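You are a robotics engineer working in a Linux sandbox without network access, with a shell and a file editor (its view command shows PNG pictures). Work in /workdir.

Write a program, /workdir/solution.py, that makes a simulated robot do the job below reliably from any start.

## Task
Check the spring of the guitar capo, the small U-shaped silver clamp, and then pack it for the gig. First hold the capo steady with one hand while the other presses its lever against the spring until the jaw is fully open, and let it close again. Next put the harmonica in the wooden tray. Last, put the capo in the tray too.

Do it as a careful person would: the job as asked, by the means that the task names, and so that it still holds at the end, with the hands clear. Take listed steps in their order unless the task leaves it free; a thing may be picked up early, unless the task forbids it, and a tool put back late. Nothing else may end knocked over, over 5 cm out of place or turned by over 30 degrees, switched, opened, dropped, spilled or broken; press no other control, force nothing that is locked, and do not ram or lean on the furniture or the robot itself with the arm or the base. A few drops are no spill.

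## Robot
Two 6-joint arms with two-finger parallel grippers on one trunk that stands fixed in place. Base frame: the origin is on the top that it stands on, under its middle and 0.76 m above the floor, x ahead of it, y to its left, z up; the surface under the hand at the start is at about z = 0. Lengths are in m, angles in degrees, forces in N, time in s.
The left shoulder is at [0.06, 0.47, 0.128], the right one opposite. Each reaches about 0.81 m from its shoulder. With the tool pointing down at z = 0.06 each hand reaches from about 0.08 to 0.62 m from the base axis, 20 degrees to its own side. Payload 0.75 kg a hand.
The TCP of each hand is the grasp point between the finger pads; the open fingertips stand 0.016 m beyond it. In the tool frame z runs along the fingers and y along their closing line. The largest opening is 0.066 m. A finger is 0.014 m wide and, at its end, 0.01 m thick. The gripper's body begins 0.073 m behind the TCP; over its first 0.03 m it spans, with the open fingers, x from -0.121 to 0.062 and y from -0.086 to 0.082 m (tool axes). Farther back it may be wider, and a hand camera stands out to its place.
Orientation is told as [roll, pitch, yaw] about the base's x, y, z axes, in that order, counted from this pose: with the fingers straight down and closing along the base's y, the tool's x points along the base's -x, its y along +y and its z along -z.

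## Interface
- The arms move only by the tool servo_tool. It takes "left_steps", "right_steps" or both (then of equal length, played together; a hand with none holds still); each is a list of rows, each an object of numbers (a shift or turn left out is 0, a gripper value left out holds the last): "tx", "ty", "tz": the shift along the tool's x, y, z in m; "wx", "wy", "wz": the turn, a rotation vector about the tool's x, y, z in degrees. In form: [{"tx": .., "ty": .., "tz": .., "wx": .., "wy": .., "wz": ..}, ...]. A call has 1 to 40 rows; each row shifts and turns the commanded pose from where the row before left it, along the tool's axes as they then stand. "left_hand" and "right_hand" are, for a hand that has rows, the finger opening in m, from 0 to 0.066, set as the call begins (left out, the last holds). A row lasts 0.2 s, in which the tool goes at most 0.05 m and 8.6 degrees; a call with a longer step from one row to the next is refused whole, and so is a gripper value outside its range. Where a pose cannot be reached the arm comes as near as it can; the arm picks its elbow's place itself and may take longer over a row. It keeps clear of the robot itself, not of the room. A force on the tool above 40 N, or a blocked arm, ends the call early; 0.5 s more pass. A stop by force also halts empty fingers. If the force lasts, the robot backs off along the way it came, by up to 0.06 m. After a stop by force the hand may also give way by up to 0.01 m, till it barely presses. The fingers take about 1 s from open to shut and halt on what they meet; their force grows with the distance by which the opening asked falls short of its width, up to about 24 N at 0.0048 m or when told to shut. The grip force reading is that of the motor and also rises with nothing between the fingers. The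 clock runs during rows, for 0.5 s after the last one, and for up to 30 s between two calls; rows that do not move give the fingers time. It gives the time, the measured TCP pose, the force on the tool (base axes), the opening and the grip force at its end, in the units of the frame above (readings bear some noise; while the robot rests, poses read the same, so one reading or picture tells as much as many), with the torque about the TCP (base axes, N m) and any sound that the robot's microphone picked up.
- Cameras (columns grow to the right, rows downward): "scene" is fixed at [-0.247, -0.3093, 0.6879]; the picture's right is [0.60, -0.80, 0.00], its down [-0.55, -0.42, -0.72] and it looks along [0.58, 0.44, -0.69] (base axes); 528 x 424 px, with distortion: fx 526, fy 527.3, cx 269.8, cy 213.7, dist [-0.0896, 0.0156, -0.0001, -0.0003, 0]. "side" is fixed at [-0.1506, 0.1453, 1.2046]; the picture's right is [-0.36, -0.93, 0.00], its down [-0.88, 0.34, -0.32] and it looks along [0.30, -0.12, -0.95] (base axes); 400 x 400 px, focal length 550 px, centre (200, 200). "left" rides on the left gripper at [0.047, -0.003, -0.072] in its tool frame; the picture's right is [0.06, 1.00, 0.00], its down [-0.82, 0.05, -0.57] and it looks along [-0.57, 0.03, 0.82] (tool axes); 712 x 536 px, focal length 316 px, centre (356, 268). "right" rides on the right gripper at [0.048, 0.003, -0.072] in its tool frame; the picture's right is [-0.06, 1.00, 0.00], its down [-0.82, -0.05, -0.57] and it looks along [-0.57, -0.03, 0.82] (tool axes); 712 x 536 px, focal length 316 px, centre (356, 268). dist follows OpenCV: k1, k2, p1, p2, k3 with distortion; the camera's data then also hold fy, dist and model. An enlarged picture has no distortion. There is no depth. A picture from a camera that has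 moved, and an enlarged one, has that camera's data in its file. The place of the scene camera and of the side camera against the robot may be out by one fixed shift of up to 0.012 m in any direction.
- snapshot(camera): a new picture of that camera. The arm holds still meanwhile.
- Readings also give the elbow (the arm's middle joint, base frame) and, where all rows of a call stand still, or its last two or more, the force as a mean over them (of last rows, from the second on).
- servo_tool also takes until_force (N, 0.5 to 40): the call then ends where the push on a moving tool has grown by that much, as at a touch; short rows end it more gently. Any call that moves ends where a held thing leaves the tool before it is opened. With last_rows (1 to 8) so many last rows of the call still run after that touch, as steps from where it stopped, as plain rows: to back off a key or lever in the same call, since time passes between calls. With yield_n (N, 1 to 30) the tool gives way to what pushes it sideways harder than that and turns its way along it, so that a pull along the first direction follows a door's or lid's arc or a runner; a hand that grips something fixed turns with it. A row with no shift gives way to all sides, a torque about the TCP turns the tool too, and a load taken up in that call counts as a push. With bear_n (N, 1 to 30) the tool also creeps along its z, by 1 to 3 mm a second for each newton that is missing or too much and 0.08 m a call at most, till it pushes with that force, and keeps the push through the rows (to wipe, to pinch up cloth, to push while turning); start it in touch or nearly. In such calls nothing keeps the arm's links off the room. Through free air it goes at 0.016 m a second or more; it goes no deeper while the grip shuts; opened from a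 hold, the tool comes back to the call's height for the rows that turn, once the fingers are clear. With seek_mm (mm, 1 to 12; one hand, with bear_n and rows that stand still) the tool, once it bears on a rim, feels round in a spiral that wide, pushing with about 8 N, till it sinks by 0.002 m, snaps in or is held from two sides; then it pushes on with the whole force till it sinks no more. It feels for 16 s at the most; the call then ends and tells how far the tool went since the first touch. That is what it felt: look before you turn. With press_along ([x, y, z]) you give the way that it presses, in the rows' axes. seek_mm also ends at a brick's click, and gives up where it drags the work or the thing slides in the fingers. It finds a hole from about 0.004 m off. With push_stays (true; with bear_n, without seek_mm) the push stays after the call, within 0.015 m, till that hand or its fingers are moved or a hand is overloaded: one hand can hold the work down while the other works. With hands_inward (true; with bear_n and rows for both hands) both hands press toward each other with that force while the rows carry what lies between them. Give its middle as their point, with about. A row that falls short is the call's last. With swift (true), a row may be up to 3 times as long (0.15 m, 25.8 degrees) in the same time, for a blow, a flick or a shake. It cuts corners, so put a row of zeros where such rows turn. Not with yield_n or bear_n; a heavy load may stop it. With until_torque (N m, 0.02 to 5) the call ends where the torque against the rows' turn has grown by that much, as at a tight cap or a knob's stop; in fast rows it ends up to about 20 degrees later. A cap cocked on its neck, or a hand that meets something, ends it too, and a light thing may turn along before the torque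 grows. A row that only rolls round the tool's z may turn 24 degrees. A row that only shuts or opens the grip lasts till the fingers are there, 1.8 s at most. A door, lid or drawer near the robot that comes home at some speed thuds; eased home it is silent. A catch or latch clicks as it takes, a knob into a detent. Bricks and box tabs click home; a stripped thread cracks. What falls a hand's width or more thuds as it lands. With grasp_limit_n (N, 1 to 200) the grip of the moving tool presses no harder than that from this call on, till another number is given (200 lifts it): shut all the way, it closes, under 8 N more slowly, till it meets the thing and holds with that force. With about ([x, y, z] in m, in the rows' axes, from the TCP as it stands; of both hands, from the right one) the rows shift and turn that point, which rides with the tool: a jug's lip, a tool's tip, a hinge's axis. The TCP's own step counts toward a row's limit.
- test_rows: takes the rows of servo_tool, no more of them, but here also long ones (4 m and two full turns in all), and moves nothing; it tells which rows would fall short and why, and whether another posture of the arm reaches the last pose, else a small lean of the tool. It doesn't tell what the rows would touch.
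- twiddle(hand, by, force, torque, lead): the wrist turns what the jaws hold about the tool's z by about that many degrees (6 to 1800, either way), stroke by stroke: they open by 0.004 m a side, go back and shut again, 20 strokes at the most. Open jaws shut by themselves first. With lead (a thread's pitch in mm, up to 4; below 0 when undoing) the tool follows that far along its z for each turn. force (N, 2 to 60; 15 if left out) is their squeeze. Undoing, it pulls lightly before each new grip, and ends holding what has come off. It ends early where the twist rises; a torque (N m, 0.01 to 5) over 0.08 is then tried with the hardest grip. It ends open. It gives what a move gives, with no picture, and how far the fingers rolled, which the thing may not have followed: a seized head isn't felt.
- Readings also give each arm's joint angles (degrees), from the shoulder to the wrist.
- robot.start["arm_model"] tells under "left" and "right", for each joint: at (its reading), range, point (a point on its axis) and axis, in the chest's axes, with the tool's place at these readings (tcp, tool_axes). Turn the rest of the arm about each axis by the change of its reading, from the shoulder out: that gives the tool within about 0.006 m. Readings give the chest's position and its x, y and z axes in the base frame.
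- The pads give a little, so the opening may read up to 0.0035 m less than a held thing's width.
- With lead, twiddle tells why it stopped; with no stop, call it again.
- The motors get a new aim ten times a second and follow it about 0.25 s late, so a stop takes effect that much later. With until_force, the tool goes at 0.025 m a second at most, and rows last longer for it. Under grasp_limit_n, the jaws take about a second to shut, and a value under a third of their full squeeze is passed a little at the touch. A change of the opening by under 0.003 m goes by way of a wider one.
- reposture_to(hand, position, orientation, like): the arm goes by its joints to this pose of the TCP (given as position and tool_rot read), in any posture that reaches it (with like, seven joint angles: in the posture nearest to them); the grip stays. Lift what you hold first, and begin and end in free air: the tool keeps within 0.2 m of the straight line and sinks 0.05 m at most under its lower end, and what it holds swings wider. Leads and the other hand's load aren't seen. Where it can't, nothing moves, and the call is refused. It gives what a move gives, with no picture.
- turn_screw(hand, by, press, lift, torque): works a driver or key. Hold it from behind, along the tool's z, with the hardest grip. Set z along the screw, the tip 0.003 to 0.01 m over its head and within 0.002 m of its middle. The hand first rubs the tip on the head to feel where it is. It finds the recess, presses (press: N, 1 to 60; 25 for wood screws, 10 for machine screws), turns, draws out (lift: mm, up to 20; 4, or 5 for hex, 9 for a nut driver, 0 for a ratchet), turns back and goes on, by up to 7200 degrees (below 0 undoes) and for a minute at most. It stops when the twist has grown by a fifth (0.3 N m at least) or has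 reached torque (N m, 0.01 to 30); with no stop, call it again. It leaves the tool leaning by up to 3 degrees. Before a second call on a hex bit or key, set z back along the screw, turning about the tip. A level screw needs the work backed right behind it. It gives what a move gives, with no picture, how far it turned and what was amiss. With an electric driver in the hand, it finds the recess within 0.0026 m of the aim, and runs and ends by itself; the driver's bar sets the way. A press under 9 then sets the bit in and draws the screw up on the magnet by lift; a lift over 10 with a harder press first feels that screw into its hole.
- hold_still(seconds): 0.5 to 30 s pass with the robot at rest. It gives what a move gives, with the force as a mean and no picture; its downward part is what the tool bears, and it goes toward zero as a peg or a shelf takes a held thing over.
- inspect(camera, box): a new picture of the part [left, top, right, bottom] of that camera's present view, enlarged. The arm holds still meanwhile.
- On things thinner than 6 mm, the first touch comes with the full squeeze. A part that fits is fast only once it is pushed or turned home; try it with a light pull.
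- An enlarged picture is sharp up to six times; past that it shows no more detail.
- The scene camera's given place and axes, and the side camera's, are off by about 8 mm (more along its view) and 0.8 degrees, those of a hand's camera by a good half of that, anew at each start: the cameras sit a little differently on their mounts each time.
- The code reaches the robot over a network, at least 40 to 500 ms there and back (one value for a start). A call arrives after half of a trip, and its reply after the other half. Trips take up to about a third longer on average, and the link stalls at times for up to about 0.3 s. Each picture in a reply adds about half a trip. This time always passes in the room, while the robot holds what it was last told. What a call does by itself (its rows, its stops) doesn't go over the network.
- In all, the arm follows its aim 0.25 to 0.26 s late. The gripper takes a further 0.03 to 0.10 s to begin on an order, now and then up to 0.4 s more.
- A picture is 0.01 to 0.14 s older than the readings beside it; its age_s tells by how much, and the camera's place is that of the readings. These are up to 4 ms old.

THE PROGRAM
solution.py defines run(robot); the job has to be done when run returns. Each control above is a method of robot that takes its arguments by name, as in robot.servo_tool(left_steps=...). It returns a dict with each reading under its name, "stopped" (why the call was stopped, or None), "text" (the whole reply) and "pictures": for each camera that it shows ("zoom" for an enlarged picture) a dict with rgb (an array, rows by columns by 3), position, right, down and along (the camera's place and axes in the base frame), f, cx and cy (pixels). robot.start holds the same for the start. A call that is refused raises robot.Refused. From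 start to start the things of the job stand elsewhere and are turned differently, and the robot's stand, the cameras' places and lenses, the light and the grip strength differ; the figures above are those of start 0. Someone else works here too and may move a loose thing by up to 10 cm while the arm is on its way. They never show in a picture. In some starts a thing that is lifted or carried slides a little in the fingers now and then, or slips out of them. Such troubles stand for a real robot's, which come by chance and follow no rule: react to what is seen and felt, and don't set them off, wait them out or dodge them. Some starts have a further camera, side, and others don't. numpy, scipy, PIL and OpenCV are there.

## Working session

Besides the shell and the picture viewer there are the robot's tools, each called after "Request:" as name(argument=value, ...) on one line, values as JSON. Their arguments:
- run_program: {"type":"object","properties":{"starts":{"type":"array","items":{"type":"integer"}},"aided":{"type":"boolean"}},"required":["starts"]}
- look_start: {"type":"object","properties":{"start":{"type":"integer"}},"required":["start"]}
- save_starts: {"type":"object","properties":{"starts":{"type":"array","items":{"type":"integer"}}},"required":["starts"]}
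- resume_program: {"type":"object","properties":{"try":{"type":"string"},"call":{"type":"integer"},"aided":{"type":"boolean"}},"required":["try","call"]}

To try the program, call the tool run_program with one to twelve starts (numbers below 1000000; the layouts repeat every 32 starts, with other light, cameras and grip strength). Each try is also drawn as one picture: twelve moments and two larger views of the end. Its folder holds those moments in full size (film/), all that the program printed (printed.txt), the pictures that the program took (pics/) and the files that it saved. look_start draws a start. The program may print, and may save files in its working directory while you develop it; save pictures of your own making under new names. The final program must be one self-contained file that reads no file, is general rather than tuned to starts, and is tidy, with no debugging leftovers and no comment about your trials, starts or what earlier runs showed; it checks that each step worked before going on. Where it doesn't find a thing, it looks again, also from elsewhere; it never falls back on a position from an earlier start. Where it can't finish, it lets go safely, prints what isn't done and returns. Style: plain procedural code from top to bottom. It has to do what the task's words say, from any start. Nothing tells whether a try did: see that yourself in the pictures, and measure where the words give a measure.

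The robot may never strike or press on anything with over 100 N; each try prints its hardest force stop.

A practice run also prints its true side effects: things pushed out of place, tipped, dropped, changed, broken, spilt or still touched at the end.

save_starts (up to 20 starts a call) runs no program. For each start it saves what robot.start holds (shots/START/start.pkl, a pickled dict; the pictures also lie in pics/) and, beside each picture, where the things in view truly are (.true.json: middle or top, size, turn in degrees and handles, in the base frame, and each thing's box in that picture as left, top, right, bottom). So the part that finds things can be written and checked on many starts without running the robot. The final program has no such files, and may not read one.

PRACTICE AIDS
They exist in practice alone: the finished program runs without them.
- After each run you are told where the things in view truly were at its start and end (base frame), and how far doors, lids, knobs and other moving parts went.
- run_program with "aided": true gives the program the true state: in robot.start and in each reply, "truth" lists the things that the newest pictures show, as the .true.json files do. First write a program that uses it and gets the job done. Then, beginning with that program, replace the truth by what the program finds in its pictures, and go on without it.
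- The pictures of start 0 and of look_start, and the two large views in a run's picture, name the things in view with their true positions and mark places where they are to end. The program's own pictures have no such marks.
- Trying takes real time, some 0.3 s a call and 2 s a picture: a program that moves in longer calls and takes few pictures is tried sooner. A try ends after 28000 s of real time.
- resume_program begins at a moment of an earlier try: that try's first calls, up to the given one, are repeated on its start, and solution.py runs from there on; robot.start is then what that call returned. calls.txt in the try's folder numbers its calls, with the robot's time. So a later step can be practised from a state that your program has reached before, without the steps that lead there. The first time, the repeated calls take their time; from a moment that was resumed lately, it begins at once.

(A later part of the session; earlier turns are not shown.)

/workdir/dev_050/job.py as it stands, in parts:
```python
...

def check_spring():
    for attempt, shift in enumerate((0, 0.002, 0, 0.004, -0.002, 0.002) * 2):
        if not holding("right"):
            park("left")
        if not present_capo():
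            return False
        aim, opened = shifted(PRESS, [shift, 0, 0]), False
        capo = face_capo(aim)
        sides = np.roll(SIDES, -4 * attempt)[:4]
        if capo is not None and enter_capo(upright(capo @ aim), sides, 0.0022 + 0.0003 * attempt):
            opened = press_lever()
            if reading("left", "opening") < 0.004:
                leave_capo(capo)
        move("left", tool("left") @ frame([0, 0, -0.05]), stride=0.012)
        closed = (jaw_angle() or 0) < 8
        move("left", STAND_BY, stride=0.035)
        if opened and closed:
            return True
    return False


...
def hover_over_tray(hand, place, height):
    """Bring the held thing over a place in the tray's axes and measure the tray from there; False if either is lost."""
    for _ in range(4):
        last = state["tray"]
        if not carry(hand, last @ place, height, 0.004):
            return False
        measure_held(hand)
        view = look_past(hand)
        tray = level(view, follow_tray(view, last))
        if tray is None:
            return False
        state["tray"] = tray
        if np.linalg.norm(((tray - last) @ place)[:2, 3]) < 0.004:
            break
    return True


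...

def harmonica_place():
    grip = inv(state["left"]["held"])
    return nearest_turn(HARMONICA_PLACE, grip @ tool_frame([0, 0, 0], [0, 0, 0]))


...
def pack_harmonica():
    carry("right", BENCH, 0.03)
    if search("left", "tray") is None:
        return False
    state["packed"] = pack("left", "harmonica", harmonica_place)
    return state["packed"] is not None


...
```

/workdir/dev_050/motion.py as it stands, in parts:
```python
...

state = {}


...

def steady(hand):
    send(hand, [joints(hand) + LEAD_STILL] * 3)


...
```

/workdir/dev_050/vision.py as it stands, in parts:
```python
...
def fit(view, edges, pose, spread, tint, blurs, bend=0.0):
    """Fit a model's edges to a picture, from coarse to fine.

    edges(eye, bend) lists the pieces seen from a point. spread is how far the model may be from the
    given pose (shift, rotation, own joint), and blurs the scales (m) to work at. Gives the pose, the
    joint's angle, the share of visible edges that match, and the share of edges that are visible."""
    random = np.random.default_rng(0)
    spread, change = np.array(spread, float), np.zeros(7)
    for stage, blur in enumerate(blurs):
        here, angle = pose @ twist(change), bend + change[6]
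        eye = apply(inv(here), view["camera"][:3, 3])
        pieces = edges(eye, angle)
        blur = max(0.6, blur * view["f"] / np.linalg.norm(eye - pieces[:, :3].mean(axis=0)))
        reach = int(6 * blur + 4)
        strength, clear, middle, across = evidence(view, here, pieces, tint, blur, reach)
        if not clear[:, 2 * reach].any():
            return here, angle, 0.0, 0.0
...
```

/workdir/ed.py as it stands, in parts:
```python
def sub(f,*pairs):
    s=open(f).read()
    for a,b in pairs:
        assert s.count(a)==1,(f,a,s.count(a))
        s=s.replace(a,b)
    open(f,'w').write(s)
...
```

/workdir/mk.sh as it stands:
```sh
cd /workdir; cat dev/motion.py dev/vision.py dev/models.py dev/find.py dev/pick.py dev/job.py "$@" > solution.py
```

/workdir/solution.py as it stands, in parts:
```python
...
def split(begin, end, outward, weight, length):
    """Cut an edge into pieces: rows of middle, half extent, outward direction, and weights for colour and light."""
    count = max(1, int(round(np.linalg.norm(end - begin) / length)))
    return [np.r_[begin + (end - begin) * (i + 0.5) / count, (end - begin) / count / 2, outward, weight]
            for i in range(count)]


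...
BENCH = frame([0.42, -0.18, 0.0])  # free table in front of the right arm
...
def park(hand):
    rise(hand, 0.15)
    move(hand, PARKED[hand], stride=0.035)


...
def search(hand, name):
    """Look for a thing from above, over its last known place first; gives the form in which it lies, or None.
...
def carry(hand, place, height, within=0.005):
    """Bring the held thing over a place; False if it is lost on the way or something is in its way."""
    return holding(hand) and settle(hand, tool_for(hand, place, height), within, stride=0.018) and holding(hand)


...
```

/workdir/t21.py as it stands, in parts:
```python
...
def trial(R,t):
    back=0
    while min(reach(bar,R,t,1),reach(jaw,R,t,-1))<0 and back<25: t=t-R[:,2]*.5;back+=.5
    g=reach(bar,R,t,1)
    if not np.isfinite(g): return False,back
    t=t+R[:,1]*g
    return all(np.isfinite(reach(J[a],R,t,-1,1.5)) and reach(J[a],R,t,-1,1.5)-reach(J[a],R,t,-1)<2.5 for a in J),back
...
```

```bash
cd /workdir && python - <<'EOF'
from ed import *
sub('dev/job.py',
('''    carry("right", BENCH, 0.03)
    if search''','''    """Pack the harmonica with the left hand, while the right waits with the capo low over the table."""
    if not carry("right", BENCH, 0.03):
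        park("right")
    if search'''),
('''        search("left", "tray")
        while''','''        search("left", "tray")  # early, so that the fingers can keep off it
        while'''),
('''def check_spring():
''','''def check_spring():
    """Hold the capo in the right hand and press its lever with the left, till its jaw is seen to open and close."""
'''),
('''def harmonica_place():
''','''def harmonica_place():
    """The harmonica's place, taken the way round that suits the hand."""
'''),
('''    """Bring the held thing over a place in the tray's axes and measure the tray from there; False if either is lost."""''',
 '''    """Bring the held thing over a place in the tray's axes and measure the tray anew; False if either is lost."""'''),
)
sub('dev/motion.py',
('''def steady(hand):
''','''def steady(hand):
    """Relax the arm where it is, so that it does not creep on toward its command."""
'''),
('''state = {}
''','''state = {}  # the robot, its last readings, each arm's data, and where each thing was last seen
'''))
EOF
sh mk.sh && python - <<'EOF'
import ast,re
s=open('solution.py').read(); t=ast.parse(s)
names=[n.name for n in t.body if isinstance(n,ast.FunctionDef)]+[x.id for n in t.body if isinstance(n,ast.Assign) for x in n.targets if isinstance(x,ast.Name)]
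names+=[a.asname or a.name for n in t.body if isinstance(n,(ast.Import,ast.ImportFrom)) for a in n.names]
used=[n.id for n in ast.walk(t) if isinstance(n,ast.Name) and isinstance(n.ctx,ast.Load)]
print('unused',[n for n in names if n not in used],'dups',[n for n in set(names) if names.count(n)>1])
for f in ast.walk(t):
    if isinstance(f,ast.FunctionDef):
        st={n.id for n in ast.walk(f) if isinstance(n,ast.Name) and isinstance(n.ctx,ast.Store)}|{a.arg for a in f.args.args}
        ld={n.id for n in ast.walk(f) if isinstance(n,ast.Name) and isinstance(n.ctx,ast.Load)}
        if st-ld-{'_'}: print(f.name,st-ld)
print(len(s.split('\n')),max(map(len,s.split('\n'))), re.findall(r'open\(|pickle|truth|log\(\'|start \d|trial[^s]|debug',s), s.count('print('))
EOF
tail -45 solution.py; md5sum solution.py
```

```text
unused ['run'] dups []
fit {'_', 'stage'}
1134 120 [] 3
def pack_harmonica():
    """Pack the harmonica with the left hand, while the right waits with the capo low over the table."""
    if not carry("right", BENCH, 0.03):
        park("right")
    if search("left", "tray") is None:
        return False
    state["packed"] = pack("left", "harmonica", harmonica_place)
    return state["packed"] is not None


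def pack_capo():
    park("left")
    return pack("right", "capo", capo_place) is not None


def let_go(hand):
    """Put a thing that is still held back where it was picked up, and take the hand away."""
    for _ in range(3):
        if holding(hand):
            place = upright(state[state[hand]["thing"]["name"]])
            rise(hand, 0.13)
            if carry(hand, place, TRAVEL):
                set_down(hand, place)
    park(hand)


def run(robot):
    set_up(robot)
    steps = [("check the capo's spring", check_spring), ("put the harmonica in the tray", pack_harmonica),
             ("put the capo in the tray", pack_capo)]
    try:
        for hand in ("left", "right"):
            calibrate(hand, robot.start["pictures"][hand])
        park("right")
        search("left", "tray")  # early, so that the fingers can keep off it
        while steps and steps[0][1]():
            steps.pop(0)
    except robot.Refused as refusal:
        print("A call was refused:", refusal)
    for hand in ("left", "right"):
        try:
            let_go(hand)
        except robot.Refused as refusal:
            print("A call was refused:", refusal)
    print("Not done: " + "; ".join(name for name, _ in steps) if steps else "All done.")
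5d11726df4f8cbf4157bfaa18bda767f  solution.py
```

```bash
cd /workdir && sed -i 's/for stage, blur in enumerate(blurs):/for blur in blurs:/' dev/vision.py && sh mk.sh && python -m py_compile solution.py && md5sum solution.py && cp solution.py final_051.py
```

```text
111f939ab0ae0b370394b3ff28475570  solution.py
```

Request:
run_program(starts=[1001,2022,3074,4107,5146,6160,7178,8223,9229,10261,11288,12308])

```text
start 1001: the program ran to its end; ended at 272 s after 122 calls; force stops 0; side effects: none; picture: runs/051_start1001/film.png
truly, at the start (base frame, m): guitar capo middle [0.408, -0.151, 0.006], turned -87.0 degrees; capo jaw middle [0.393, -0.151, 0.006], turned to -0.0 degrees (shut 0.0, open 25.0); harmonica middle [0.257, 0.301, 0.011], turned 102.0 degrees; wooden tray top [0.17, 0.03, 0.006], turned 0.0 degrees; patch lead middle [0.258, -0.225, 0.011]; patch lead plug middle [0.199, -0.181, 0.018], turned -90.0 degrees; drive tone knob middle [0.166, -0.182, 0.043], turned to 135.0 degrees (shut 0.0, open 270.0); drive gain knob middle [0.166, -0.148, 0.043], turned to 135.0 degrees (shut 0.0, open 270.0); patch lead plug middle [0.199, -0.269, 0.018], turned -90.0 degrees; aa battery middle [0.3, 0.0, 0.007], turned 0.0 degrees; echo time knob middle [0.166, -0.268, 0.043], turned to 135.0 degrees (shut 0.0, open 270.0); echo mix knob middle [0.166, -0.302, 0.043], turned to 135.0 degrees (shut 0.0, open 270.0); drive pedal middle [0.13, -0.165, 0.018], turned -90.0 degrees; wooden tray middle [0.17, 0.03, 0.023], turned 0.0 degrees; drive pedal footswitch middle [0.094, -0.165, 0.046], slid to -0.0 (shut 0.0, open 0.002); echo pedal middle [0.13, -0.285, 0.018], turned -90.0 degrees
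truly, at the end (base frame, m): guitar capo middle [0.222, 0.031, 0.012], turned 130.0 degrees; capo jaw middle [0.233, 0.04, 0.012], turned to -0.0 degrees (shut 0.0, open 25.0); harmonica middle [0.142, 0.036, 0.017], turned -139.0 degrees; wooden tray top [0.17, 0.03, 0.006], turned 0.0 degrees; patch lead middle [0.258, -0.225, 0.011]; patch lead plug middle [0.199, -0.269, 0.018], turned -90.0 degrees; patch lead plug middle [0.199, -0.181, 0.018], turned -90.0 degrees; echo time knob middle [0.166, -0.268, 0.043], turned to 135.0 degrees (shut 0.0, open 270.0); drive tone knob middle [0.166, -0.182, 0.043], turned to 135.0 degrees (shut 0.0, open 270.0); echo mix knob middle [0.166, -0.302, 0.043], turned to 135.0 degrees (shut 0.0, open 270.0); drive gain knob middle [0.166, -0.148, 0.043], turned to 135.0 degrees (shut 0.0, open 270.0); pick tin middle [0.27, 0.52, 0.012], turned 0.0 degrees; echo pedal middle [0.13, -0.285, 0.018], turned -90.0 degrees; aa battery middle [0.3, 0.0, 0.007], turned 0.0 degrees; drive pedal middle [0.13, -0.165, 0.018], turned -90.0 degrees; echo pedal footswitch middle [0.094, -0.285, 0.046], slid to -0.0 (shut 0.0, open 0.002)
truly, parts that move: capo jaw turns from 0 (shut) to 25 (open) degrees: -0 at the start, -0 to 25 on the way, -0 at the end; drive tone knob turns from 0 (shut) to 270 (open) degrees: 135 at the start, 135 to 135 on the way, 135 at the end; drive gain knob turns from 0 (shut) to 270 (open) degrees: 135 at the start, 135 to 135 on the way, 135 at the end; echo time knob turns from 0 (shut) to 270 (open) degrees: 135 at the start, 135 to 135 on the way, 135 at the end; echo mix knob turns from 0 (shut) to 270 (open) degrees: 135 at the start, 135 to 135 on the way, 135 at the end; drive pedal footswitch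 slides from 0 (shut) to 2 (open) mm: -0 at the start, -0 to -0 on the way, -0 at the end; echo pedal footswitch slides from 0 (shut) to 2 (open) mm: -0 at the start, -0 to -0 on the way, -0 at the end; power strip switch turns from -12 (shut) to 12 (open) degrees: 12 at the start, 12 to 12 on the way, 12 at the end
All done.

start 2022: the program ran to its end; ended at 274 s after 117 calls; force stops 0; side effects: none; picture: runs/051_start2022/film.png
truly, at the start (base frame, m): guitar capo middle [0.384, -0.078, 0.006], turned -34.0 degrees; capo jaw middle [0.376, -0.089, 0.006], turned to -0.0 degrees (shut 0.0, open 25.0); harmonica middle [0.178, 0.319, 0.011], turned -17.0 degrees; wooden tray top [0.22, 0.03, 0.006], turned 0.0 degrees; aa battery middle [0.35, 0.0, 0.007], turned 0.0 degrees; drive gain knob middle [0.216, -0.148, 0.043], turned to 135.0 degrees (shut 0.0, open 270.0); drive tone knob middle [0.216, -0.182, 0.043], turned to 135.0 degrees (shut 0.0, open 270.0); patch lead plug middle [0.249, -0.181, 0.018], turned -90.0 degrees; wooden tray middle [0.22, 0.03, 0.023], turned 0.0 degrees; patch lead middle [0.308, -0.225, 0.011]; drive pedal middle [0.18, -0.165, 0.018], turned -90.0 degrees; echo time knob middle [0.216, -0.268, 0.043], turned to 135.0 degrees (shut 0.0, open 270.0); patch lead plug middle [0.249, -0.269, 0.018], turned -90.0 degrees; power strip switch middle [0.552, 0.365, 0.04], turned to 12.0 degrees (shut -12.0, open 12.0); echo mix knob middle [0.216, -0.302, 0.043], turned to 135.0 degrees (shut 0.0, open 270.0); echo pedal middle [0.18, -0.285, 0.018], turned -90.0 degrees
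truly, at the end (base frame, m): guitar capo middle [0.279, 0.028, 0.012], turned 130.0 degrees; capo jaw middle [0.29, 0.037, 0.012], turned to -0.0 degrees (shut 0.0, open 25.0); harmonica middle [0.188, 0.028, 0.017], turned 41.0 degrees; wooden tray top [0.22, 0.03, 0.006], turned 0.0 degrees; patch lead middle [0.308, -0.225, 0.011]; patch lead plug middle [0.249, -0.269, 0.018], turned -90.0 degrees; echo time knob middle [0.216, -0.268, 0.043], turned to 135.0 degrees (shut 0.0, open 270.0); patch lead plug middle [0.249, -0.181, 0.018], turned -90.0 degrees; drive tone knob middle [0.216, -0.182, 0.043], turned to 135.0 degrees (shut 0.0, open 270.0); echo mix knob middle [0.216, -0.302, 0.043], turned to 135.0 degrees (shut 0.0, open 270.0); drive gain knob middle [0.216, -0.148, 0.043], turned to 135.0 degrees (shut 0.0, open 270.0); echo pedal middle [0.18, -0.285, 0.018], turned -90.0 degrees; pick tin middle [0.32, 0.52, 0.012], turned 0.0 degrees; guitar pick middle [0.305, 0.519, 0.005], turned 0.0 degrees; drive pedal middle [0.18, -0.165, 0.018], turned -90.0 degrees; guitar pick middle [0.335, 0.521, 0.005], turned -180.0 degrees
truly, parts that move: capo jaw turns from 0 (shut) to 25 (open) degrees: -0 at the start, -0 to 25 on the way, -0 at the end; drive gain knob turns from 0 (shut) to 270 (open) degrees: 135 at the start, 135 to 135 on the way, 135 at the end; drive tone knob turns from 0 (shut) to 270 (open) degrees: 135 at the start, 135 to 135 on the way, 135 at the end; echo time knob turns from 0 (shut) to 270 (open) degrees: 135 at the start, 135 to 135 on the way, 135 at the end; power strip switch turns from -12 (shut) to 12 (open) degrees: 12 at the start, 12 to 12 on the way, 12 at the end; echo mix knob turns from 0 (shut) to 270 (open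) degrees: 135 at the start, 135 to 135 on the way, 135 at the end; echo pedal footswitch slides from 0 (shut) to 2 (open) mm: -0 at the start, -0 to -0 on the way, -0 at the end; drive pedal footswitch slides from 0 (shut) to 2 (open) mm: -0 at the start, -0 to -0 on the way, -0 at the end
All done.

start 3074: the program ran to its end; ended at 301 s after 139 calls; force stops 0; side effects: none; picture: runs/051_start3074/film.png
truly, at the start (base frame, m): guitar capo middle [0.446, -0.025, 0.006], turned 103.0 degrees; capo jaw middle [0.46, -0.022, 0.006], turned to -0.0 degrees (shut 0.0, open 25.0); harmonica middle [0.159, 0.352, 0.011], turned -70.0 degrees; wooden tray top [0.22, 0.08, 0.006], turned 0.0 degrees; drive gain knob middle [0.216, -0.098, 0.043], turned to 135.0 degrees (shut 0.0, open 270.0); aa battery middle [0.35, 0.05, 0.007], turned 0.0 degrees; drive tone knob middle [0.216, -0.132, 0.043], turned to 135.0 degrees (shut 0.0, open 270.0); wooden tray middle [0.22, 0.08, 0.023], turned 0.0 degrees; patch lead plug middle [0.249, -0.131, 0.018], turned -90.0 degrees; drive pedal footswitch middle [0.144, -0.115, 0.046], slid to -0.0 (shut 0.0, open 0.002); drive pedal middle [0.18, -0.115, 0.018], turned -90.0 degrees; patch lead middle [0.308, -0.175, 0.011]; echo time knob middle [0.216, -0.218, 0.043], turned to 135.0 degrees (shut 0.0, open 270.0); patch lead plug middle [0.249, -0.219, 0.018], turned -90.0 degrees; echo mix knob middle [0.216, -0.252, 0.043], turned to 135.0 degrees (shut 0.0, open 270.0); echo pedal footswitch middle [0.144, -0.235, 0.046], slid to -0.0 (shut 0.0, open 0.002)
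truly, at the end (base frame, m): guitar capo middle [0.276, 0.077, 0.012], turned 131.0 degrees; capo jaw middle [0.287, 0.086, 0.012], turned to -0.0 degrees (shut 0.0, open 25.0); harmonica middle [0.189, 0.077, 0.017], turned 42.0 degrees; wooden tray top [0.22, 0.08, 0.006], turned 0.0 degrees; patch lead middle [0.308, -0.175, 0.011]; patch lead plug middle [0.249, -0.219, 0.018], turned -90.0 degrees; echo mix knob middle [0.216, -0.252, 0.043], turned to 135.0 degrees (shut 0.0, open 270.0); echo time knob middle [0.216, -0.218, 0.043], turned to 135.0 degrees (shut 0.0, open 270.0); patch lead plug middle [0.249, -0.131, 0.018], turned -90.0 degrees; drive tone knob middle [0.216, -0.132, 0.043], turned to 135.0 degrees (shut 0.0, open 270.0); drive gain knob middle [0.216, -0.098, 0.043], turned to 135.0 degrees (shut 0.0, open 270.0); echo pedal middle [0.18, -0.235, 0.018], turned -90.0 degrees; echo pedal footswitch middle [0.144, -0.235, 0.046], slid to -0.0 (shut 0.0, open 0.002); drive pedal middle [0.18, -0.115, 0.018], turned -90.0 degrees; drive pedal footswitch middle [0.144, -0.115, 0.046], slid to -0.0 (shut 0.0, open 0.002); wooden tray middle [0.22, 0.08, 0.023], turned 0.0 degrees
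truly, parts that move: capo jaw turns from 0 (shut) to 25 (open) degrees: -0 at the start, -0 to 25 on the way, -0 at the end; drive gain knob turns from 0 (shut) to 270 (open) degrees: 135 at the start, 135 to 135 on the way, 135 at the end; drive tone knob turns from 0 (shut) to 270 (open) degrees: 135 at the start, 135 to 135 on the way, 135 at the end; drive pedal footswitch slides from 0 (shut) to 2 (open) mm: -0 at the start, -0 to -0 on the way, -0 at the end; echo time knob turns from 0 (shut) to 270 (open) degrees: 135 at the start, 135 to 135 on the way, 135 at the end; echo mix knob turns from 0 (shut) to 270 (open) degrees: 135 at the start, 135 to 135 on the way, 135 at the end; echo pedal footswitch slides from 0 (shut) to 2 (open) mm: -0 at the start, -0 to -0 on the way, -0 at the end; power strip switch turns from -12 (shut) to 12 (open) degrees: 12 at the start, 12 to 12 on the way, 12 at the end
All done.

start 4107: the program ran to its end; ended at 292 s after 136 calls; force stops 0; side effects: none; picture: runs/051_start4107/film.png
truly, at the start (base frame, m): guitar capo middle [0.284, -0.117, 0.006], turned 111.0 degrees; capo jaw middle [0.298, -0.112, 0.006], turned to -0.0 degrees (shut 0.0, open 25.0); harmonica middle [0.235, 0.306, 0.011], turned 108.0 degrees; wooden tray top [0.17, 0.03, 0.006], turned 0.0 degrees; drive gain knob middle [0.166, -0.148, 0.043], turned to 135.0 degrees (shut 0.0, open 270.0); drive tone knob middle [0.166, -0.182, 0.043], turned to 135.0 degrees (shut 0.0, open 270.0); patch lead plug middle [0.199, -0.181, 0.018], turned -90.0 degrees; aa battery middle [0.3, 0.0, 0.007], turned 0.0 degrees; patch lead middle [0.258, -0.225, 0.011]; drive pedal middle [0.13, -0.165, 0.018], turned -90.0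 degrees; wooden tray middle [0.17, 0.03, 0.023], turned 0.0 degrees; drive pedal footswitch middle [0.094, -0.165, 0.046], slid to -0.0 (shut 0.0, open 0.002); patch lead plug middle [0.199, -0.269, 0.018], turned -90.0 degrees; echo mix knob middle [0.166, -0.302, 0.043], turned to 135.0 degrees (shut 0.0, open 270.0); echo pedal middle [0.13, -0.285, 0.018], turned -90.0 degrees; power strip switch middle [0.502, 0.365, 0.04], turned to 12.0 degrees (shut -12.0, open 12.0)
truly, at the end (base frame, m): guitar capo middle [0.218, 0.022, 0.012], turned 134.0 degrees; capo jaw middle [0.229, 0.031, 0.012], turned to -0.0 degrees (shut 0.0, open 25.0); harmonica middle [0.138, 0.031, 0.017], turned -138.0 degrees; wooden tray top [0.17, 0.03, 0.006], turned 0.0 degrees; patch lead middle [0.258, -0.225, 0.011]; patch lead plug middle [0.199, -0.269, 0.018], turned -90.0 degrees; patch lead plug middle [0.199, -0.181, 0.018], turned -90.0 degrees; power strip switch middle [0.502, 0.365, 0.04], turned to 12.0 degrees (shut -12.0, open 12.0); echo time knob middle [0.166, -0.268, 0.043], turned to 135.0 degrees (shut 0.0, open 270.0); drive tone knob middle [0.166, -0.182, 0.043], turned to 135.0 degrees (shut 0.0, open 270.0); echo mix knob middle [0.166, -0.302, 0.043], turned to 135.0 degrees (shut 0.0, open 270.0); drive gain knob middle [0.166, -0.148, 0.043], turned to 135.0 degrees (shut 0.0, open 270.0); pick tin middle [0.27, 0.52, 0.012], turned 0.0 degrees; guitar pick middle [0.285, 0.521, 0.005], turned -180.0 degrees; guitar pick middle [0.255, 0.519, 0.005], turned 0.0 degrees; echo pedal middle [0.13, -0.285, 0.018], turned -90.0 degrees
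truly, parts that move: capo jaw turns from 0 (shut) to 25 (open) degrees: -0 at the start, -0 to 25 on the way, -0 at the end; drive gain knob turns from 0 (shut) to 270 (open) degrees: 135 at the start, 135 to 135 on the way, 135 at the end; drive tone knob turns from 0 (shut) to 270 (open) degrees: 135 at the start, 135 to 135 on the way, 135 at the end; drive pedal footswitch slides from 0 (shut) to 2 (open) mm: -0 at the start, -0 to -0 on the way, -0 at the end; echo mix knob turns from 0 (shut) to 270 (open) degrees: 135 at the start, 135 to 135 on the way, 135 at the end; power strip switch turns from -12 (shut) to 12 (open) degrees: 12 at the start, 12 to 12 on the way, 12 at the end; echo time knob turns from 0 (shut) to 270 (open) degrees: 135 at the start, 135 to 135 on the way, 135 at the end; echo pedal footswitch slides from 0 (shut) to 2 (open) mm: -0 at the start, -0 to -0 on the way, -0 at the end
All done.

start 5146: the program ran to its end; ended at 282 s after 137 calls; force stops 0; side effects: none; picture: runs/051_start5146/film.png
truly, at the start (base frame, m): guitar capo middle [0.355, -0.1, 0.006], turned 169.0 degrees; capo jaw middle [0.359, -0.086, 0.006], turned to -0.0 degrees (shut 0.0, open 25.0); harmonica middle [0.299, 0.302, 0.011], turned 82.0 degrees; wooden tray top [0.17, 0.03, 0.006], turned 0.0 degrees; aa battery middle [0.3, 0.0, 0.007], turned 0.0 degrees; drive gain knob middle [0.166, -0.148, 0.043], turned to 135.0 degrees (shut 0.0, open 270.0); patch lead middle [0.258, -0.225, 0.011]; patch lead plug middle [0.199, -0.181, 0.018], turned -90.0 degrees; drive tone knob middle [0.166, -0.182, 0.043], turned to 135.0 degrees (shut 0.0, open 270.0); wooden tray middle [0.17, 0.03, 0.023], turned 0.0 degrees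; patch lead plug middle [0.199, -0.269, 0.018], turned -90.0 degrees; drive pedal middle [0.13, -0.165, 0.018], turned -90.0 degrees; echo time knob middle [0.166, -0.268, 0.043], turned to 135.0 degrees (shut 0.0, open 270.0); drive pedal footswitch middle [0.094, -0.165, 0.046], slid to -0.0 (shut 0.0, open 0.002); echo mix knob middle [0.166, -0.302, 0.043], turned to 135.0 degrees (shut 0.0, open 270.0); echo pedal middle [0.13, -0.285, 0.018], turned -90.0 degrees
truly, at the end (base frame, m): guitar capo middle [0.224, 0.032, 0.012], turned 123.0 degrees; capo jaw middle [0.236, 0.04, 0.012], turned to -0.0 degrees (shut 0.0, open 25.0); harmonica middle [0.139, 0.036, 0.017], turned -139.0 degrees; wooden tray top [0.17, 0.03, 0.006], turned 0.0 degrees; patch lead middle [0.258, -0.225, 0.011]; patch lead plug middle [0.199, -0.269, 0.018], turned -90.0 degrees; patch lead plug middle [0.199, -0.181, 0.018], turned -90.0 degrees; echo time knob middle [0.166, -0.268, 0.043], turned to 135.0 degrees (shut 0.0, open 270.0); echo mix knob middle [0.166, -0.302, 0.043], turned to 135.0 degrees (shut 0.0, open 270.0); drive tone knob middle [0.166, -0.182, 0.043], turned to 135.0 degrees (shut 0.0, open 270.0); drive gain knob middle [0.166, -0.148, 0.043], turned to 135.0 degrees (shut 0.0, open 270.0); pick tin middle [0.27, 0.52, 0.012], turned 0.0 degrees; guitar pick middle [0.255, 0.519, 0.005], turned 0.0 degrees; echo pedal middle [0.13, -0.285, 0.018], turned -90.0 degrees; drive pedal middle [0.13, -0.165, 0.018], turned -90.0 degrees; aa battery middle [0.3, 0.0, 0.007], turned 0.0 degrees
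truly, parts that move: capo jaw turns from 0 (shut) to 25 (open) degrees: -0 at the start, -0 to 25 on the way, -0 at the end; drive gain knob turns from 0 (shut) to 270 (open) degrees: 135 at the start, 135 to 135 on the way, 135 at the end; drive tone knob turns from 0 (shut) to 270 (open) degrees: 135 at the start, 135 to 135 on the way, 135 at the end; echo time knob turns from 0 (shut) to 270 (open) degrees: 135 at the start, 135 to 135 on the way, 135 at the end; drive pedal footswitch slides from 0 (shut) to 2 (open) mm: -0 at the start, -0 to -0 on the way, -0 at the end; echo mix knob turns from 0 (shut) to 270 (open) degrees: 135 at the start, 135 to 135 on the way, 135 at the end; echo pedal footswitch slides from 0 (shut) to 2 (open) mm: -0 at the start, -0 to -0 on the way, -0 at the end; power strip switch turns from -12 (shut) to 12 (open) degrees: 12 at the start, 12 to 12 on the way, 12 at the end
All done.

start 6160: the program ran to its end; ended at 283 s after 135 calls; force stops 0; side effects: none; picture: runs/051_start6160/film.png
truly, at the start (base frame, m): guitar capo middle [0.358, 0.004, 0.006], turned -12.0 degrees; capo jaw middle [0.355, -0.01, 0.006], turned to -0.0 degrees (shut 0.0, open 25.0); harmonica middle [0.168, 0.273, 0.011], turned 73.0 degrees; wooden tray top [0.17, 0.08, 0.006], turned 0.0 degrees; aa battery middle [0.3, 0.05, 0.007], turned 0.0 degrees; patch lead middle [0.258, -0.175, 0.011]; patch lead plug middle [0.199, -0.131, 0.018], turned -90.0 degrees; drive gain knob middle [0.166, -0.098, 0.043], turned to 135.0 degrees (shut 0.0, open 270.0); drive tone knob middle [0.166, -0.132, 0.043], turned to 135.0 degrees (shut 0.0, open 270.0); patch lead plug middle [0.199, -0.219, 0.018], turned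 -90.0 degrees; echo time knob middle [0.166, -0.218, 0.043], turned to 135.0 degrees (shut 0.0, open 270.0); drive pedal middle [0.13, -0.115, 0.018], turned -90.0 degrees; wooden tray middle [0.17, 0.08, 0.023], turned 0.0 degrees; drive pedal footswitch middle [0.094, -0.115, 0.046], slid to -0.0 (shut 0.0, open 0.002); echo mix knob middle [0.166, -0.252, 0.043], turned to 135.0 degrees (shut 0.0, open 270.0); echo pedal middle [0.13, -0.235, 0.018], turned -90.0 degrees
truly, at the end (base frame, m): guitar capo middle [0.221, 0.074, 0.012], turned 130.0 degrees; capo jaw middle [0.232, 0.083, 0.012], turned to -0.0 degrees (shut 0.0, open 25.0); harmonica middle [0.138, 0.083, 0.017], turned -139.0 degrees; wooden tray top [0.17, 0.08, 0.006], turned 0.0 degrees; patch lead middle [0.258, -0.175, 0.011]; patch lead plug middle [0.199, -0.219, 0.018], turned -90.0 degrees; echo mix knob middle [0.166, -0.252, 0.043], turned to 135.0 degrees (shut 0.0, open 270.0); echo time knob middle [0.166, -0.218, 0.043], turned to 135.0 degrees (shut 0.0, open 270.0); power strip switch middle [0.502, 0.415, 0.04], turned to 12.0 degrees (shut -12.0, open 12.0); patch lead plug middle [0.199, -0.131, 0.018], turned -90.0 degrees; drive tone knob middle [0.166, -0.132, 0.043], turned to 135.0 degrees (shut 0.0, open 270.0); drive gain knob middle [0.166, -0.098, 0.043], turned to 135.0 degrees (shut 0.0, open 270.0); echo pedal middle [0.13, -0.235, 0.018], turned -90.0 degrees; pick tin middle [0.27, 0.57, 0.012], turned 0.0 degrees; guitar pick middle [0.285, 0.571, 0.005], turned -180.0 degrees; guitar pick middle [0.255, 0.569, 0.005], turned 0.0 degrees
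truly, parts that move: capo jaw turns from 0 (shut) to 25 (open) degrees: -0 at the start, -0 to 25 on the way, -0 at the end; drive gain knob turns from 0 (shut) to 270 (open) degrees: 135 at the start, 135 to 135 on the way, 135 at the end; drive tone knob turns from 0 (shut) to 270 (open) degrees: 135 at the start, 135 to 135 on the way, 135 at the end; echo time knob turns from 0 (shut) to 270 (open) degrees: 135 at the start, 135 to 135 on the way, 135 at the end; drive pedal footswitch slides from 0 (shut) to 2 (open) mm: -0 at the start, -0 to -0 on the way, -0 at the end; echo mix knob turns from 0 (shut) to 270 (open) degrees: 135 at the start, 135 to 135 on the way, 135 at the end; power strip switch turns from -12 (shut) to 12 (open) degrees: 12 at the start, 12 to 12 on the way, 12 at the end; echo pedal footswitch slides from 0 (shut) to 2 (open) mm: -0 at the start, -0 to -0 on the way, -0 at the end
All done.

start 7178: the program ran to its end; ended at 282 s after 128 calls; force stops 0; side effects: none; picture: runs/051_start7178/film.png
truly, at the start (base frame, m): guitar capo middle [0.393, -0.214, 0.006], turned -124.0 degrees; capo jaw middle [0.381, -0.206, 0.006], turned to -0.0 degrees (shut 0.0, open 25.0); harmonica middle [0.278, 0.258, 0.011], turned 58.0 degrees; wooden tray top [0.17, 0.03, 0.006], turned 0.0 degrees; aa battery middle [0.3, 0.0, 0.007], turned 0.0 degrees; drive gain knob middle [0.166, -0.148, 0.043], turned to 135.0 degrees (shut 0.0, open 270.0); drive tone knob middle [0.166, -0.182, 0.043], turned to 135.0 degrees (shut 0.0, open 270.0); patch lead middle [0.258, -0.225, 0.011]; patch lead plug middle [0.199, -0.181, 0.018], turned -90.0 degrees; wooden tray middle [0.17, 0.03, 0.023], turned 0.0 degrees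; echo time knob middle [0.166, -0.268, 0.043], turned to 135.0 degrees (shut 0.0, open 270.0); patch lead plug middle [0.199, -0.269, 0.018], turned -90.0 degrees; echo mix knob middle [0.166, -0.302, 0.043], turned to 135.0 degrees (shut 0.0, open 270.0); drive pedal middle [0.13, -0.165, 0.018], turned -90.0 degrees; drive pedal footswitch middle [0.094, -0.165, 0.046], slid to -0.0 (shut 0.0, open 0.002); echo pedal middle [0.13, -0.285, 0.018], turned -90.0 degrees
truly, at the end (base frame, m): guitar capo middle [0.222, 0.023, 0.012], turned 130.0 degrees; capo jaw middle [0.233, 0.032, 0.012], turned to -0.0 degrees (shut 0.0, open 25.0); harmonica middle [0.137, 0.03, 0.017], turned -139.0 degrees; wooden tray top [0.17, 0.03, 0.006], turned 0.0 degrees; patch lead middle [0.258, -0.225, 0.011]; patch lead plug middle [0.199, -0.269, 0.018], turned -90.0 degrees; power strip switch middle [0.502, 0.365, 0.04], turned to 12.0 degrees (shut -12.0, open 12.0); patch lead plug middle [0.199, -0.181, 0.018], turned -90.0 degrees; echo time knob middle [0.166, -0.268, 0.043], turned to 135.0 degrees (shut 0.0, open 270.0); drive tone knob middle [0.166, -0.182, 0.043], turned to 135.0 degrees (shut 0.0, open 270.0); echo mix knob middle [0.166, -0.302, 0.043], turned to 135.0 degrees (shut 0.0, open 270.0); pick tin middle [0.27, 0.52, 0.012], turned 0.0 degrees; guitar pick middle [0.285, 0.521, 0.005], turned -180.0 degrees; drive gain knob middle [0.166, -0.148, 0.043], turned to 135.0 degrees (shut 0.0, open 270.0); echo pedal middle [0.13, -0.285, 0.018], turned -90.0 degrees; aa battery middle [0.3, 0.0, 0.007], turned 0.0 degrees
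truly, parts that move: capo jaw turns from 0 (shut) to 25 (open) degrees: -0 at the start, -0 to 25 on the way, -0 at the end; drive gain knob turns from 0 (shut) to 270 (open) degrees: 135 at the start, 135 to 135 on the way, 135 at the end; drive tone knob turns from 0 (shut) to 270 (open) degrees: 135 at the start, 135 to 135 on the way, 135 at the end; echo time knob turns from 0 (shut) to 270 (open) degrees: 135 at the start, 135 to 135 on the way, 135 at the end; echo mix knob turns from 0 (shut) to 270 (open) degrees: 135 at the start, 135 to 135 on the way, 135 at the end; drive pedal footswitch slides from 0 (shut) to 2 (open) mm: -0 at the start, -0 to -0 on the way, -0 at the end; echo pedal footswitch slides from 0 (shut) to 2 (open) mm: -0 at the start, -0 to -0 on the way, -0 at the end; power strip switch turns from -12 (shut) to 12 (open) degrees: 12 at the start, 12 to 12 on the way, 12 at the end
All done.

start 8223: the program ran to its end; ended at 257 s after 118 calls; force stops 0; side effects: none; picture: runs/051_start8223/film.png
truly, at the start (base frame, m): guitar capo middle [0.362, -0.129, 0.006], turned 92.0 degrees; capo jaw middle [0.377, -0.128, 0.006], turned to -0.0 degrees (shut 0.0, open 25.0); harmonica middle [0.238, 0.194, 0.011], turned 135.0 degrees; wooden tray top [0.17, 0.03, 0.006], turned 0.0 degrees; patch lead middle [0.258, -0.225, 0.011]; patch lead plug middle [0.199, -0.181, 0.018], turned -90.0 degrees; aa battery middle [0.3, 0.0, 0.007], turned 0.0 degrees; patch lead plug middle [0.199, -0.269, 0.018], turned -90.0 degrees; drive tone knob middle [0.166, -0.182, 0.043], turned to 135.0 degrees (shut 0.0, open 270.0); drive gain knob middle [0.166, -0.148, 0.043], turned to 135.0 degrees (shut 0.0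, open 270.0); echo time knob middle [0.166, -0.268, 0.043], turned to 135.0 degrees (shut 0.0, open 270.0); echo mix knob middle [0.166, -0.302, 0.043], turned to 135.0 degrees (shut 0.0, open 270.0); power strip switch middle [0.502, 0.365, 0.04], turned to 12.0 degrees (shut -12.0, open 12.0); drive pedal middle [0.13, -0.165, 0.018], turned -90.0 degrees; wooden tray middle [0.17, 0.03, 0.023], turned 0.0 degrees; echo pedal middle [0.13, -0.285, 0.018], turned -90.0 degrees
truly, at the end (base frame, m): guitar capo middle [0.217, 0.025, 0.012], turned 134.0 degrees; capo jaw middle [0.228, 0.034, 0.012], turned to -0.0 degrees (shut 0.0, open 25.0); harmonica middle [0.138, 0.033, 0.017], turned -138.0 degrees; wooden tray top [0.17, 0.03, 0.006], turned 0.0 degrees; patch lead middle [0.258, -0.225, 0.011]; patch lead plug middle [0.199, -0.269, 0.018], turned -90.0 degrees; power strip switch middle [0.502, 0.365, 0.04], turned to 12.0 degrees (shut -12.0, open 12.0); patch lead plug middle [0.199, -0.181, 0.018], turned -90.0 degrees; echo time knob middle [0.166, -0.268, 0.043], turned to 135.0 degrees (shut 0.0, open 270.0); echo mix knob middle [0.166, -0.302, 0.043], turned to 135.0 degrees (shut 0.0, open 270.0); drive tone knob middle [0.166, -0.182, 0.043], turned to 135.0 degrees (shut 0.0, open 270.0); pick tin middle [0.27, 0.52, 0.012], turned 0.0 degrees; guitar pick middle [0.285, 0.521, 0.005], turned -180.0 degrees; drive gain knob middle [0.166, -0.148, 0.043], turned to 135.0 degrees (shut 0.0, open 270.0); guitar pick middle [0.255, 0.519, 0.005], turned 0.0 degrees; echo pedal middle [0.13, -0.285, 0.018], turned -90.0 degrees
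truly, parts that move: capo jaw turns from 0 (shut) to 25 (open) degrees: -0 at the start, -0 to 25 on the way, -0 at the end; drive tone knob turns from 0 (shut) to 270 (open) degrees: 135 at the start, 135 to 135 on the way, 135 at the end; drive gain knob turns from 0 (shut) to 270 (open) degrees: 135 at the start, 135 to 135 on the way, 135 at the end; echo time knob turns from 0 (shut) to 270 (open) degrees: 135 at the start, 135 to 135 on the way, 135 at the end; echo mix knob turns from 0 (shut) to 270 (open) degrees: 135 at the start, 135 to 135 on the way, 135 at the end; power strip switch turns from -12 (shut) to 12 (open) degrees: 12 at the start, 12 to 12 on the way, 12 at the end; drive pedal footswitch slides from 0 (shut) to 2 (open) mm: -0 at the start, -0 to -0 on the way, -0 at the end; echo pedal footswitch slides from 0 (shut) to 2 (open) mm: -0 at the start, -0 to -0 on the way, -0 at the end
All done.

start 9229: the program ran to its end; ended at 318 s after 158 calls; force stops 0; side effects: none; picture: runs/051_start9229/film.png
truly, at the start (base frame, m): guitar capo middle [0.385, -0.005, 0.006], turned -126.0 degrees; capo jaw middle [0.374, 0.003, 0.006], turned to -0.0 degrees (shut 0.0, open 25.0); harmonica middle [0.24, 0.355, 0.011], turned 117.0 degrees; wooden tray top [0.17, 0.08, 0.006], turned 0.0 degrees; aa battery middle [0.3, 0.05, 0.007], turned 0.0 degrees; drive gain knob middle [0.166, -0.098, 0.043], turned to 135.0 degrees (shut 0.0, open 270.0); wooden tray middle [0.17, 0.08, 0.023], turned 0.0 degrees; patch lead plug middle [0.199, -0.131, 0.018], turned -90.0 degrees; patch lead middle [0.258, -0.175, 0.011]; drive pedal middle [0.13, -0.115, 0.018], turned -90.0 degrees; echo time knob middle [0.166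, -0.218, 0.043], turned to 135.0 degrees (shut 0.0, open 270.0); patch lead plug middle [0.199, -0.219, 0.018], turned -90.0 degrees; power strip switch middle [0.502, 0.415, 0.04], turned to 12.0 degrees (shut -12.0, open 12.0); echo mix knob middle [0.166, -0.252, 0.043], turned to 135.0 degrees (shut 0.0, open 270.0); echo pedal middle [0.13, -0.235, 0.018], turned -90.0 degrees; echo pedal footswitch middle [0.094, -0.235, 0.046], slid to -0.0 (shut 0.0, open 0.002)
truly, at the end (base frame, m): guitar capo middle [0.224, 0.075, 0.012], turned 129.0 degrees; capo jaw middle [0.235, 0.084, 0.012], turned to -0.0 degrees (shut 0.0, open 25.0); harmonica middle [0.139, 0.084, 0.017], turned -139.0 degrees; wooden tray top [0.17, 0.08, 0.006], turned 0.0 degrees; patch lead middle [0.258, -0.175, 0.011]; patch lead plug middle [0.199, -0.219, 0.018], turned -90.0 degrees; echo mix knob middle [0.166, -0.252, 0.043], turned to 135.0 degrees (shut 0.0, open 270.0); echo time knob middle [0.166, -0.218, 0.043], turned to 135.0 degrees (shut 0.0, open 270.0); patch lead plug middle [0.199, -0.131, 0.018], turned -90.0 degrees; power strip switch middle [0.502, 0.415, 0.04], turned to 12.0 degrees (shut -12.0, open 12.0); drive tone knob middle [0.166, -0.132, 0.043], turned to 135.0 degrees (shut 0.0, open 270.0); drive gain knob middle [0.166, -0.098, 0.043], turned to 135.0 degrees (shut 0.0, open 270.0); echo pedal middle [0.13, -0.235, 0.018], turned -90.0 degrees; echo pedal footswitch middle [0.094, -0.235, 0.046], slid to -0.0 (shut 0.0, open 0.002); pick tin middle [0.27, 0.57, 0.012], turned 0.0 degrees; wooden tray middle [0.17, 0.08, 0.023], turned 0.0 degrees
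truly, parts that move: capo jaw turns from 0 (shut) to 25 (open) degrees: -0 at the start, -0 to 25 on the way, -0 at the end; drive gain knob turns from 0 (shut) to 270 (open) degrees: 135 at the start, 135 to 135 on the way, 135 at the end; echo time knob turns from 0 (shut) to 270 (open) degrees: 135 at the start, 135 to 135 on the way, 135 at the end; power strip switch turns from -12 (shut) to 12 (open) degrees: 12 at the start, 12 to 12 on the way, 12 at the end; echo mix knob turns from 0 (shut) to 270 (open) degrees: 135 at the start, 135 to 135 on the way, 135 at the end; echo pedal footswitch slides from 0 (shut) to 2 (open) mm: -0 at the start, -0 to -0 on the way, -0 at the end; drive tone knob turns from 0 (shut) to 270 (open) degrees: 135 at the start, 135 to 135 on the way, 135 at the end; drive pedal footswitch slides from 0 (shut) to 2 (open) mm: -0 at the start, -0 to -0 on the way, -0 at the end
All done.

start 10261: the program ran to its end; ended at 334 s after 173 calls; force stops 0; side effects: none; picture: runs/051_start10261/film.png
truly, at the start (base frame, m): guitar capo middle [0.427, -0.24, 0.006], turned -14.0 degrees; capo jaw middle [0.423, -0.254, 0.006], turned to -0.0 degrees (shut 0.0, open 25.0); harmonica middle [0.174, 0.23, 0.011], turned 53.0 degrees; wooden tray top [0.22, 0.03, 0.006], turned 0.0 degrees; aa battery middle [0.35, 0.0, 0.007], turned 0.0 degrees; wooden tray middle [0.22, 0.03, 0.023], turned 0.0 degrees; drive tone knob middle [0.216, -0.182, 0.043], turned to 135.0 degrees (shut 0.0, open 270.0); drive gain knob middle [0.216, -0.148, 0.043], turned to 135.0 degrees (shut 0.0, open 270.0); patch lead plug middle [0.249, -0.181, 0.018], turned -90.0 degrees; echo time knob middle [0.216, -0.268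, 0.043], turned to 135.0 degrees (shut 0.0, open 270.0); patch lead middle [0.308, -0.225, 0.011]; patch lead plug middle [0.249, -0.269, 0.018], turned -90.0 degrees; drive pedal footswitch middle [0.144, -0.165, 0.046], slid to -0.0 (shut 0.0, open 0.002); echo mix knob middle [0.216, -0.302, 0.043], turned to 135.0 degrees (shut 0.0, open 270.0); drive pedal middle [0.18, -0.165, 0.018], turned -90.0 degrees; echo pedal footswitch middle [0.144, -0.285, 0.046], slid to -0.0 (shut 0.0, open 0.002)
truly, at the end (base frame, m): guitar capo middle [0.273, 0.023, 0.012], turned 130.0 degrees; capo jaw middle [0.284, 0.032, 0.012], turned to -0.0 degrees (shut 0.0, open 25.0); harmonica middle [0.186, 0.03, 0.017], turned -139.0 degrees; wooden tray top [0.22, 0.03, 0.006], turned 0.0 degrees; patch lead middle [0.308, -0.225, 0.011]; patch lead plug middle [0.249, -0.269, 0.018], turned -90.0 degrees; echo time knob middle [0.216, -0.268, 0.043], turned to 135.0 degrees (shut 0.0, open 270.0); patch lead plug middle [0.249, -0.181, 0.018], turned -90.0 degrees; echo mix knob middle [0.216, -0.302, 0.043], turned to 135.0 degrees (shut 0.0, open 270.0); drive tone knob middle [0.216, -0.182, 0.043], turned to 135.0 degrees (shut 0.0, open 270.0); drive gain knob middle [0.216, -0.148, 0.043], turned to 135.0 degrees (shut 0.0, open 270.0); pick tin middle [0.32, 0.52, 0.012], turned 0.0 degrees; echo pedal middle [0.18, -0.285, 0.018], turned -90.0 degrees; guitar pick middle [0.335, 0.521, 0.005], turned -180.0 degrees; drive pedal middle [0.18, -0.165, 0.018], turned -90.0 degrees; echo pedal footswitch middle [0.144, -0.285, 0.046], slid to -0.0 (shut 0.0, open 0.002)
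truly, parts that move: capo jaw turns from 0 (shut) to 25 (open) degrees: -0 at the start, -0 to 25 on the way, -0 at the end; drive tone knob turns from 0 (shut) to 270 (open) degrees: 135 at the start, 135 to 135 on the way, 135 at the end; drive gain knob turns from 0 (shut) to 270 (open) degrees: 135 at the start, 135 to 135 on the way, 135 at the end; echo time knob turns from 0 (shut) to 270 (open) degrees: 135 at the start, 135 to 135 on the way, 135 at the end; drive pedal footswitch slides from 0 (shut) to 2 (open) mm: -0 at the start, -0 to -0 on the way, -0 at the end; echo mix knob turns from 0 (shut) to 270 (open) degrees: 135 at the start, 135 to 135 on the way, 135 at the end; echo pedal footswitch slides from 0 (shut) to 2 (open) mm: -0 at the start, -0 to -0 on the way, -0 at the end; power strip switch turns from -12 (shut) to 12 (open) degrees: 12 at the start, 12 to 12 on the way, 12 at the end
All done.

start 11288: the program ran to its end; ended at 306 s after 123 calls; force stops 0; side effects: none; picture: runs/051_start11288/film.png
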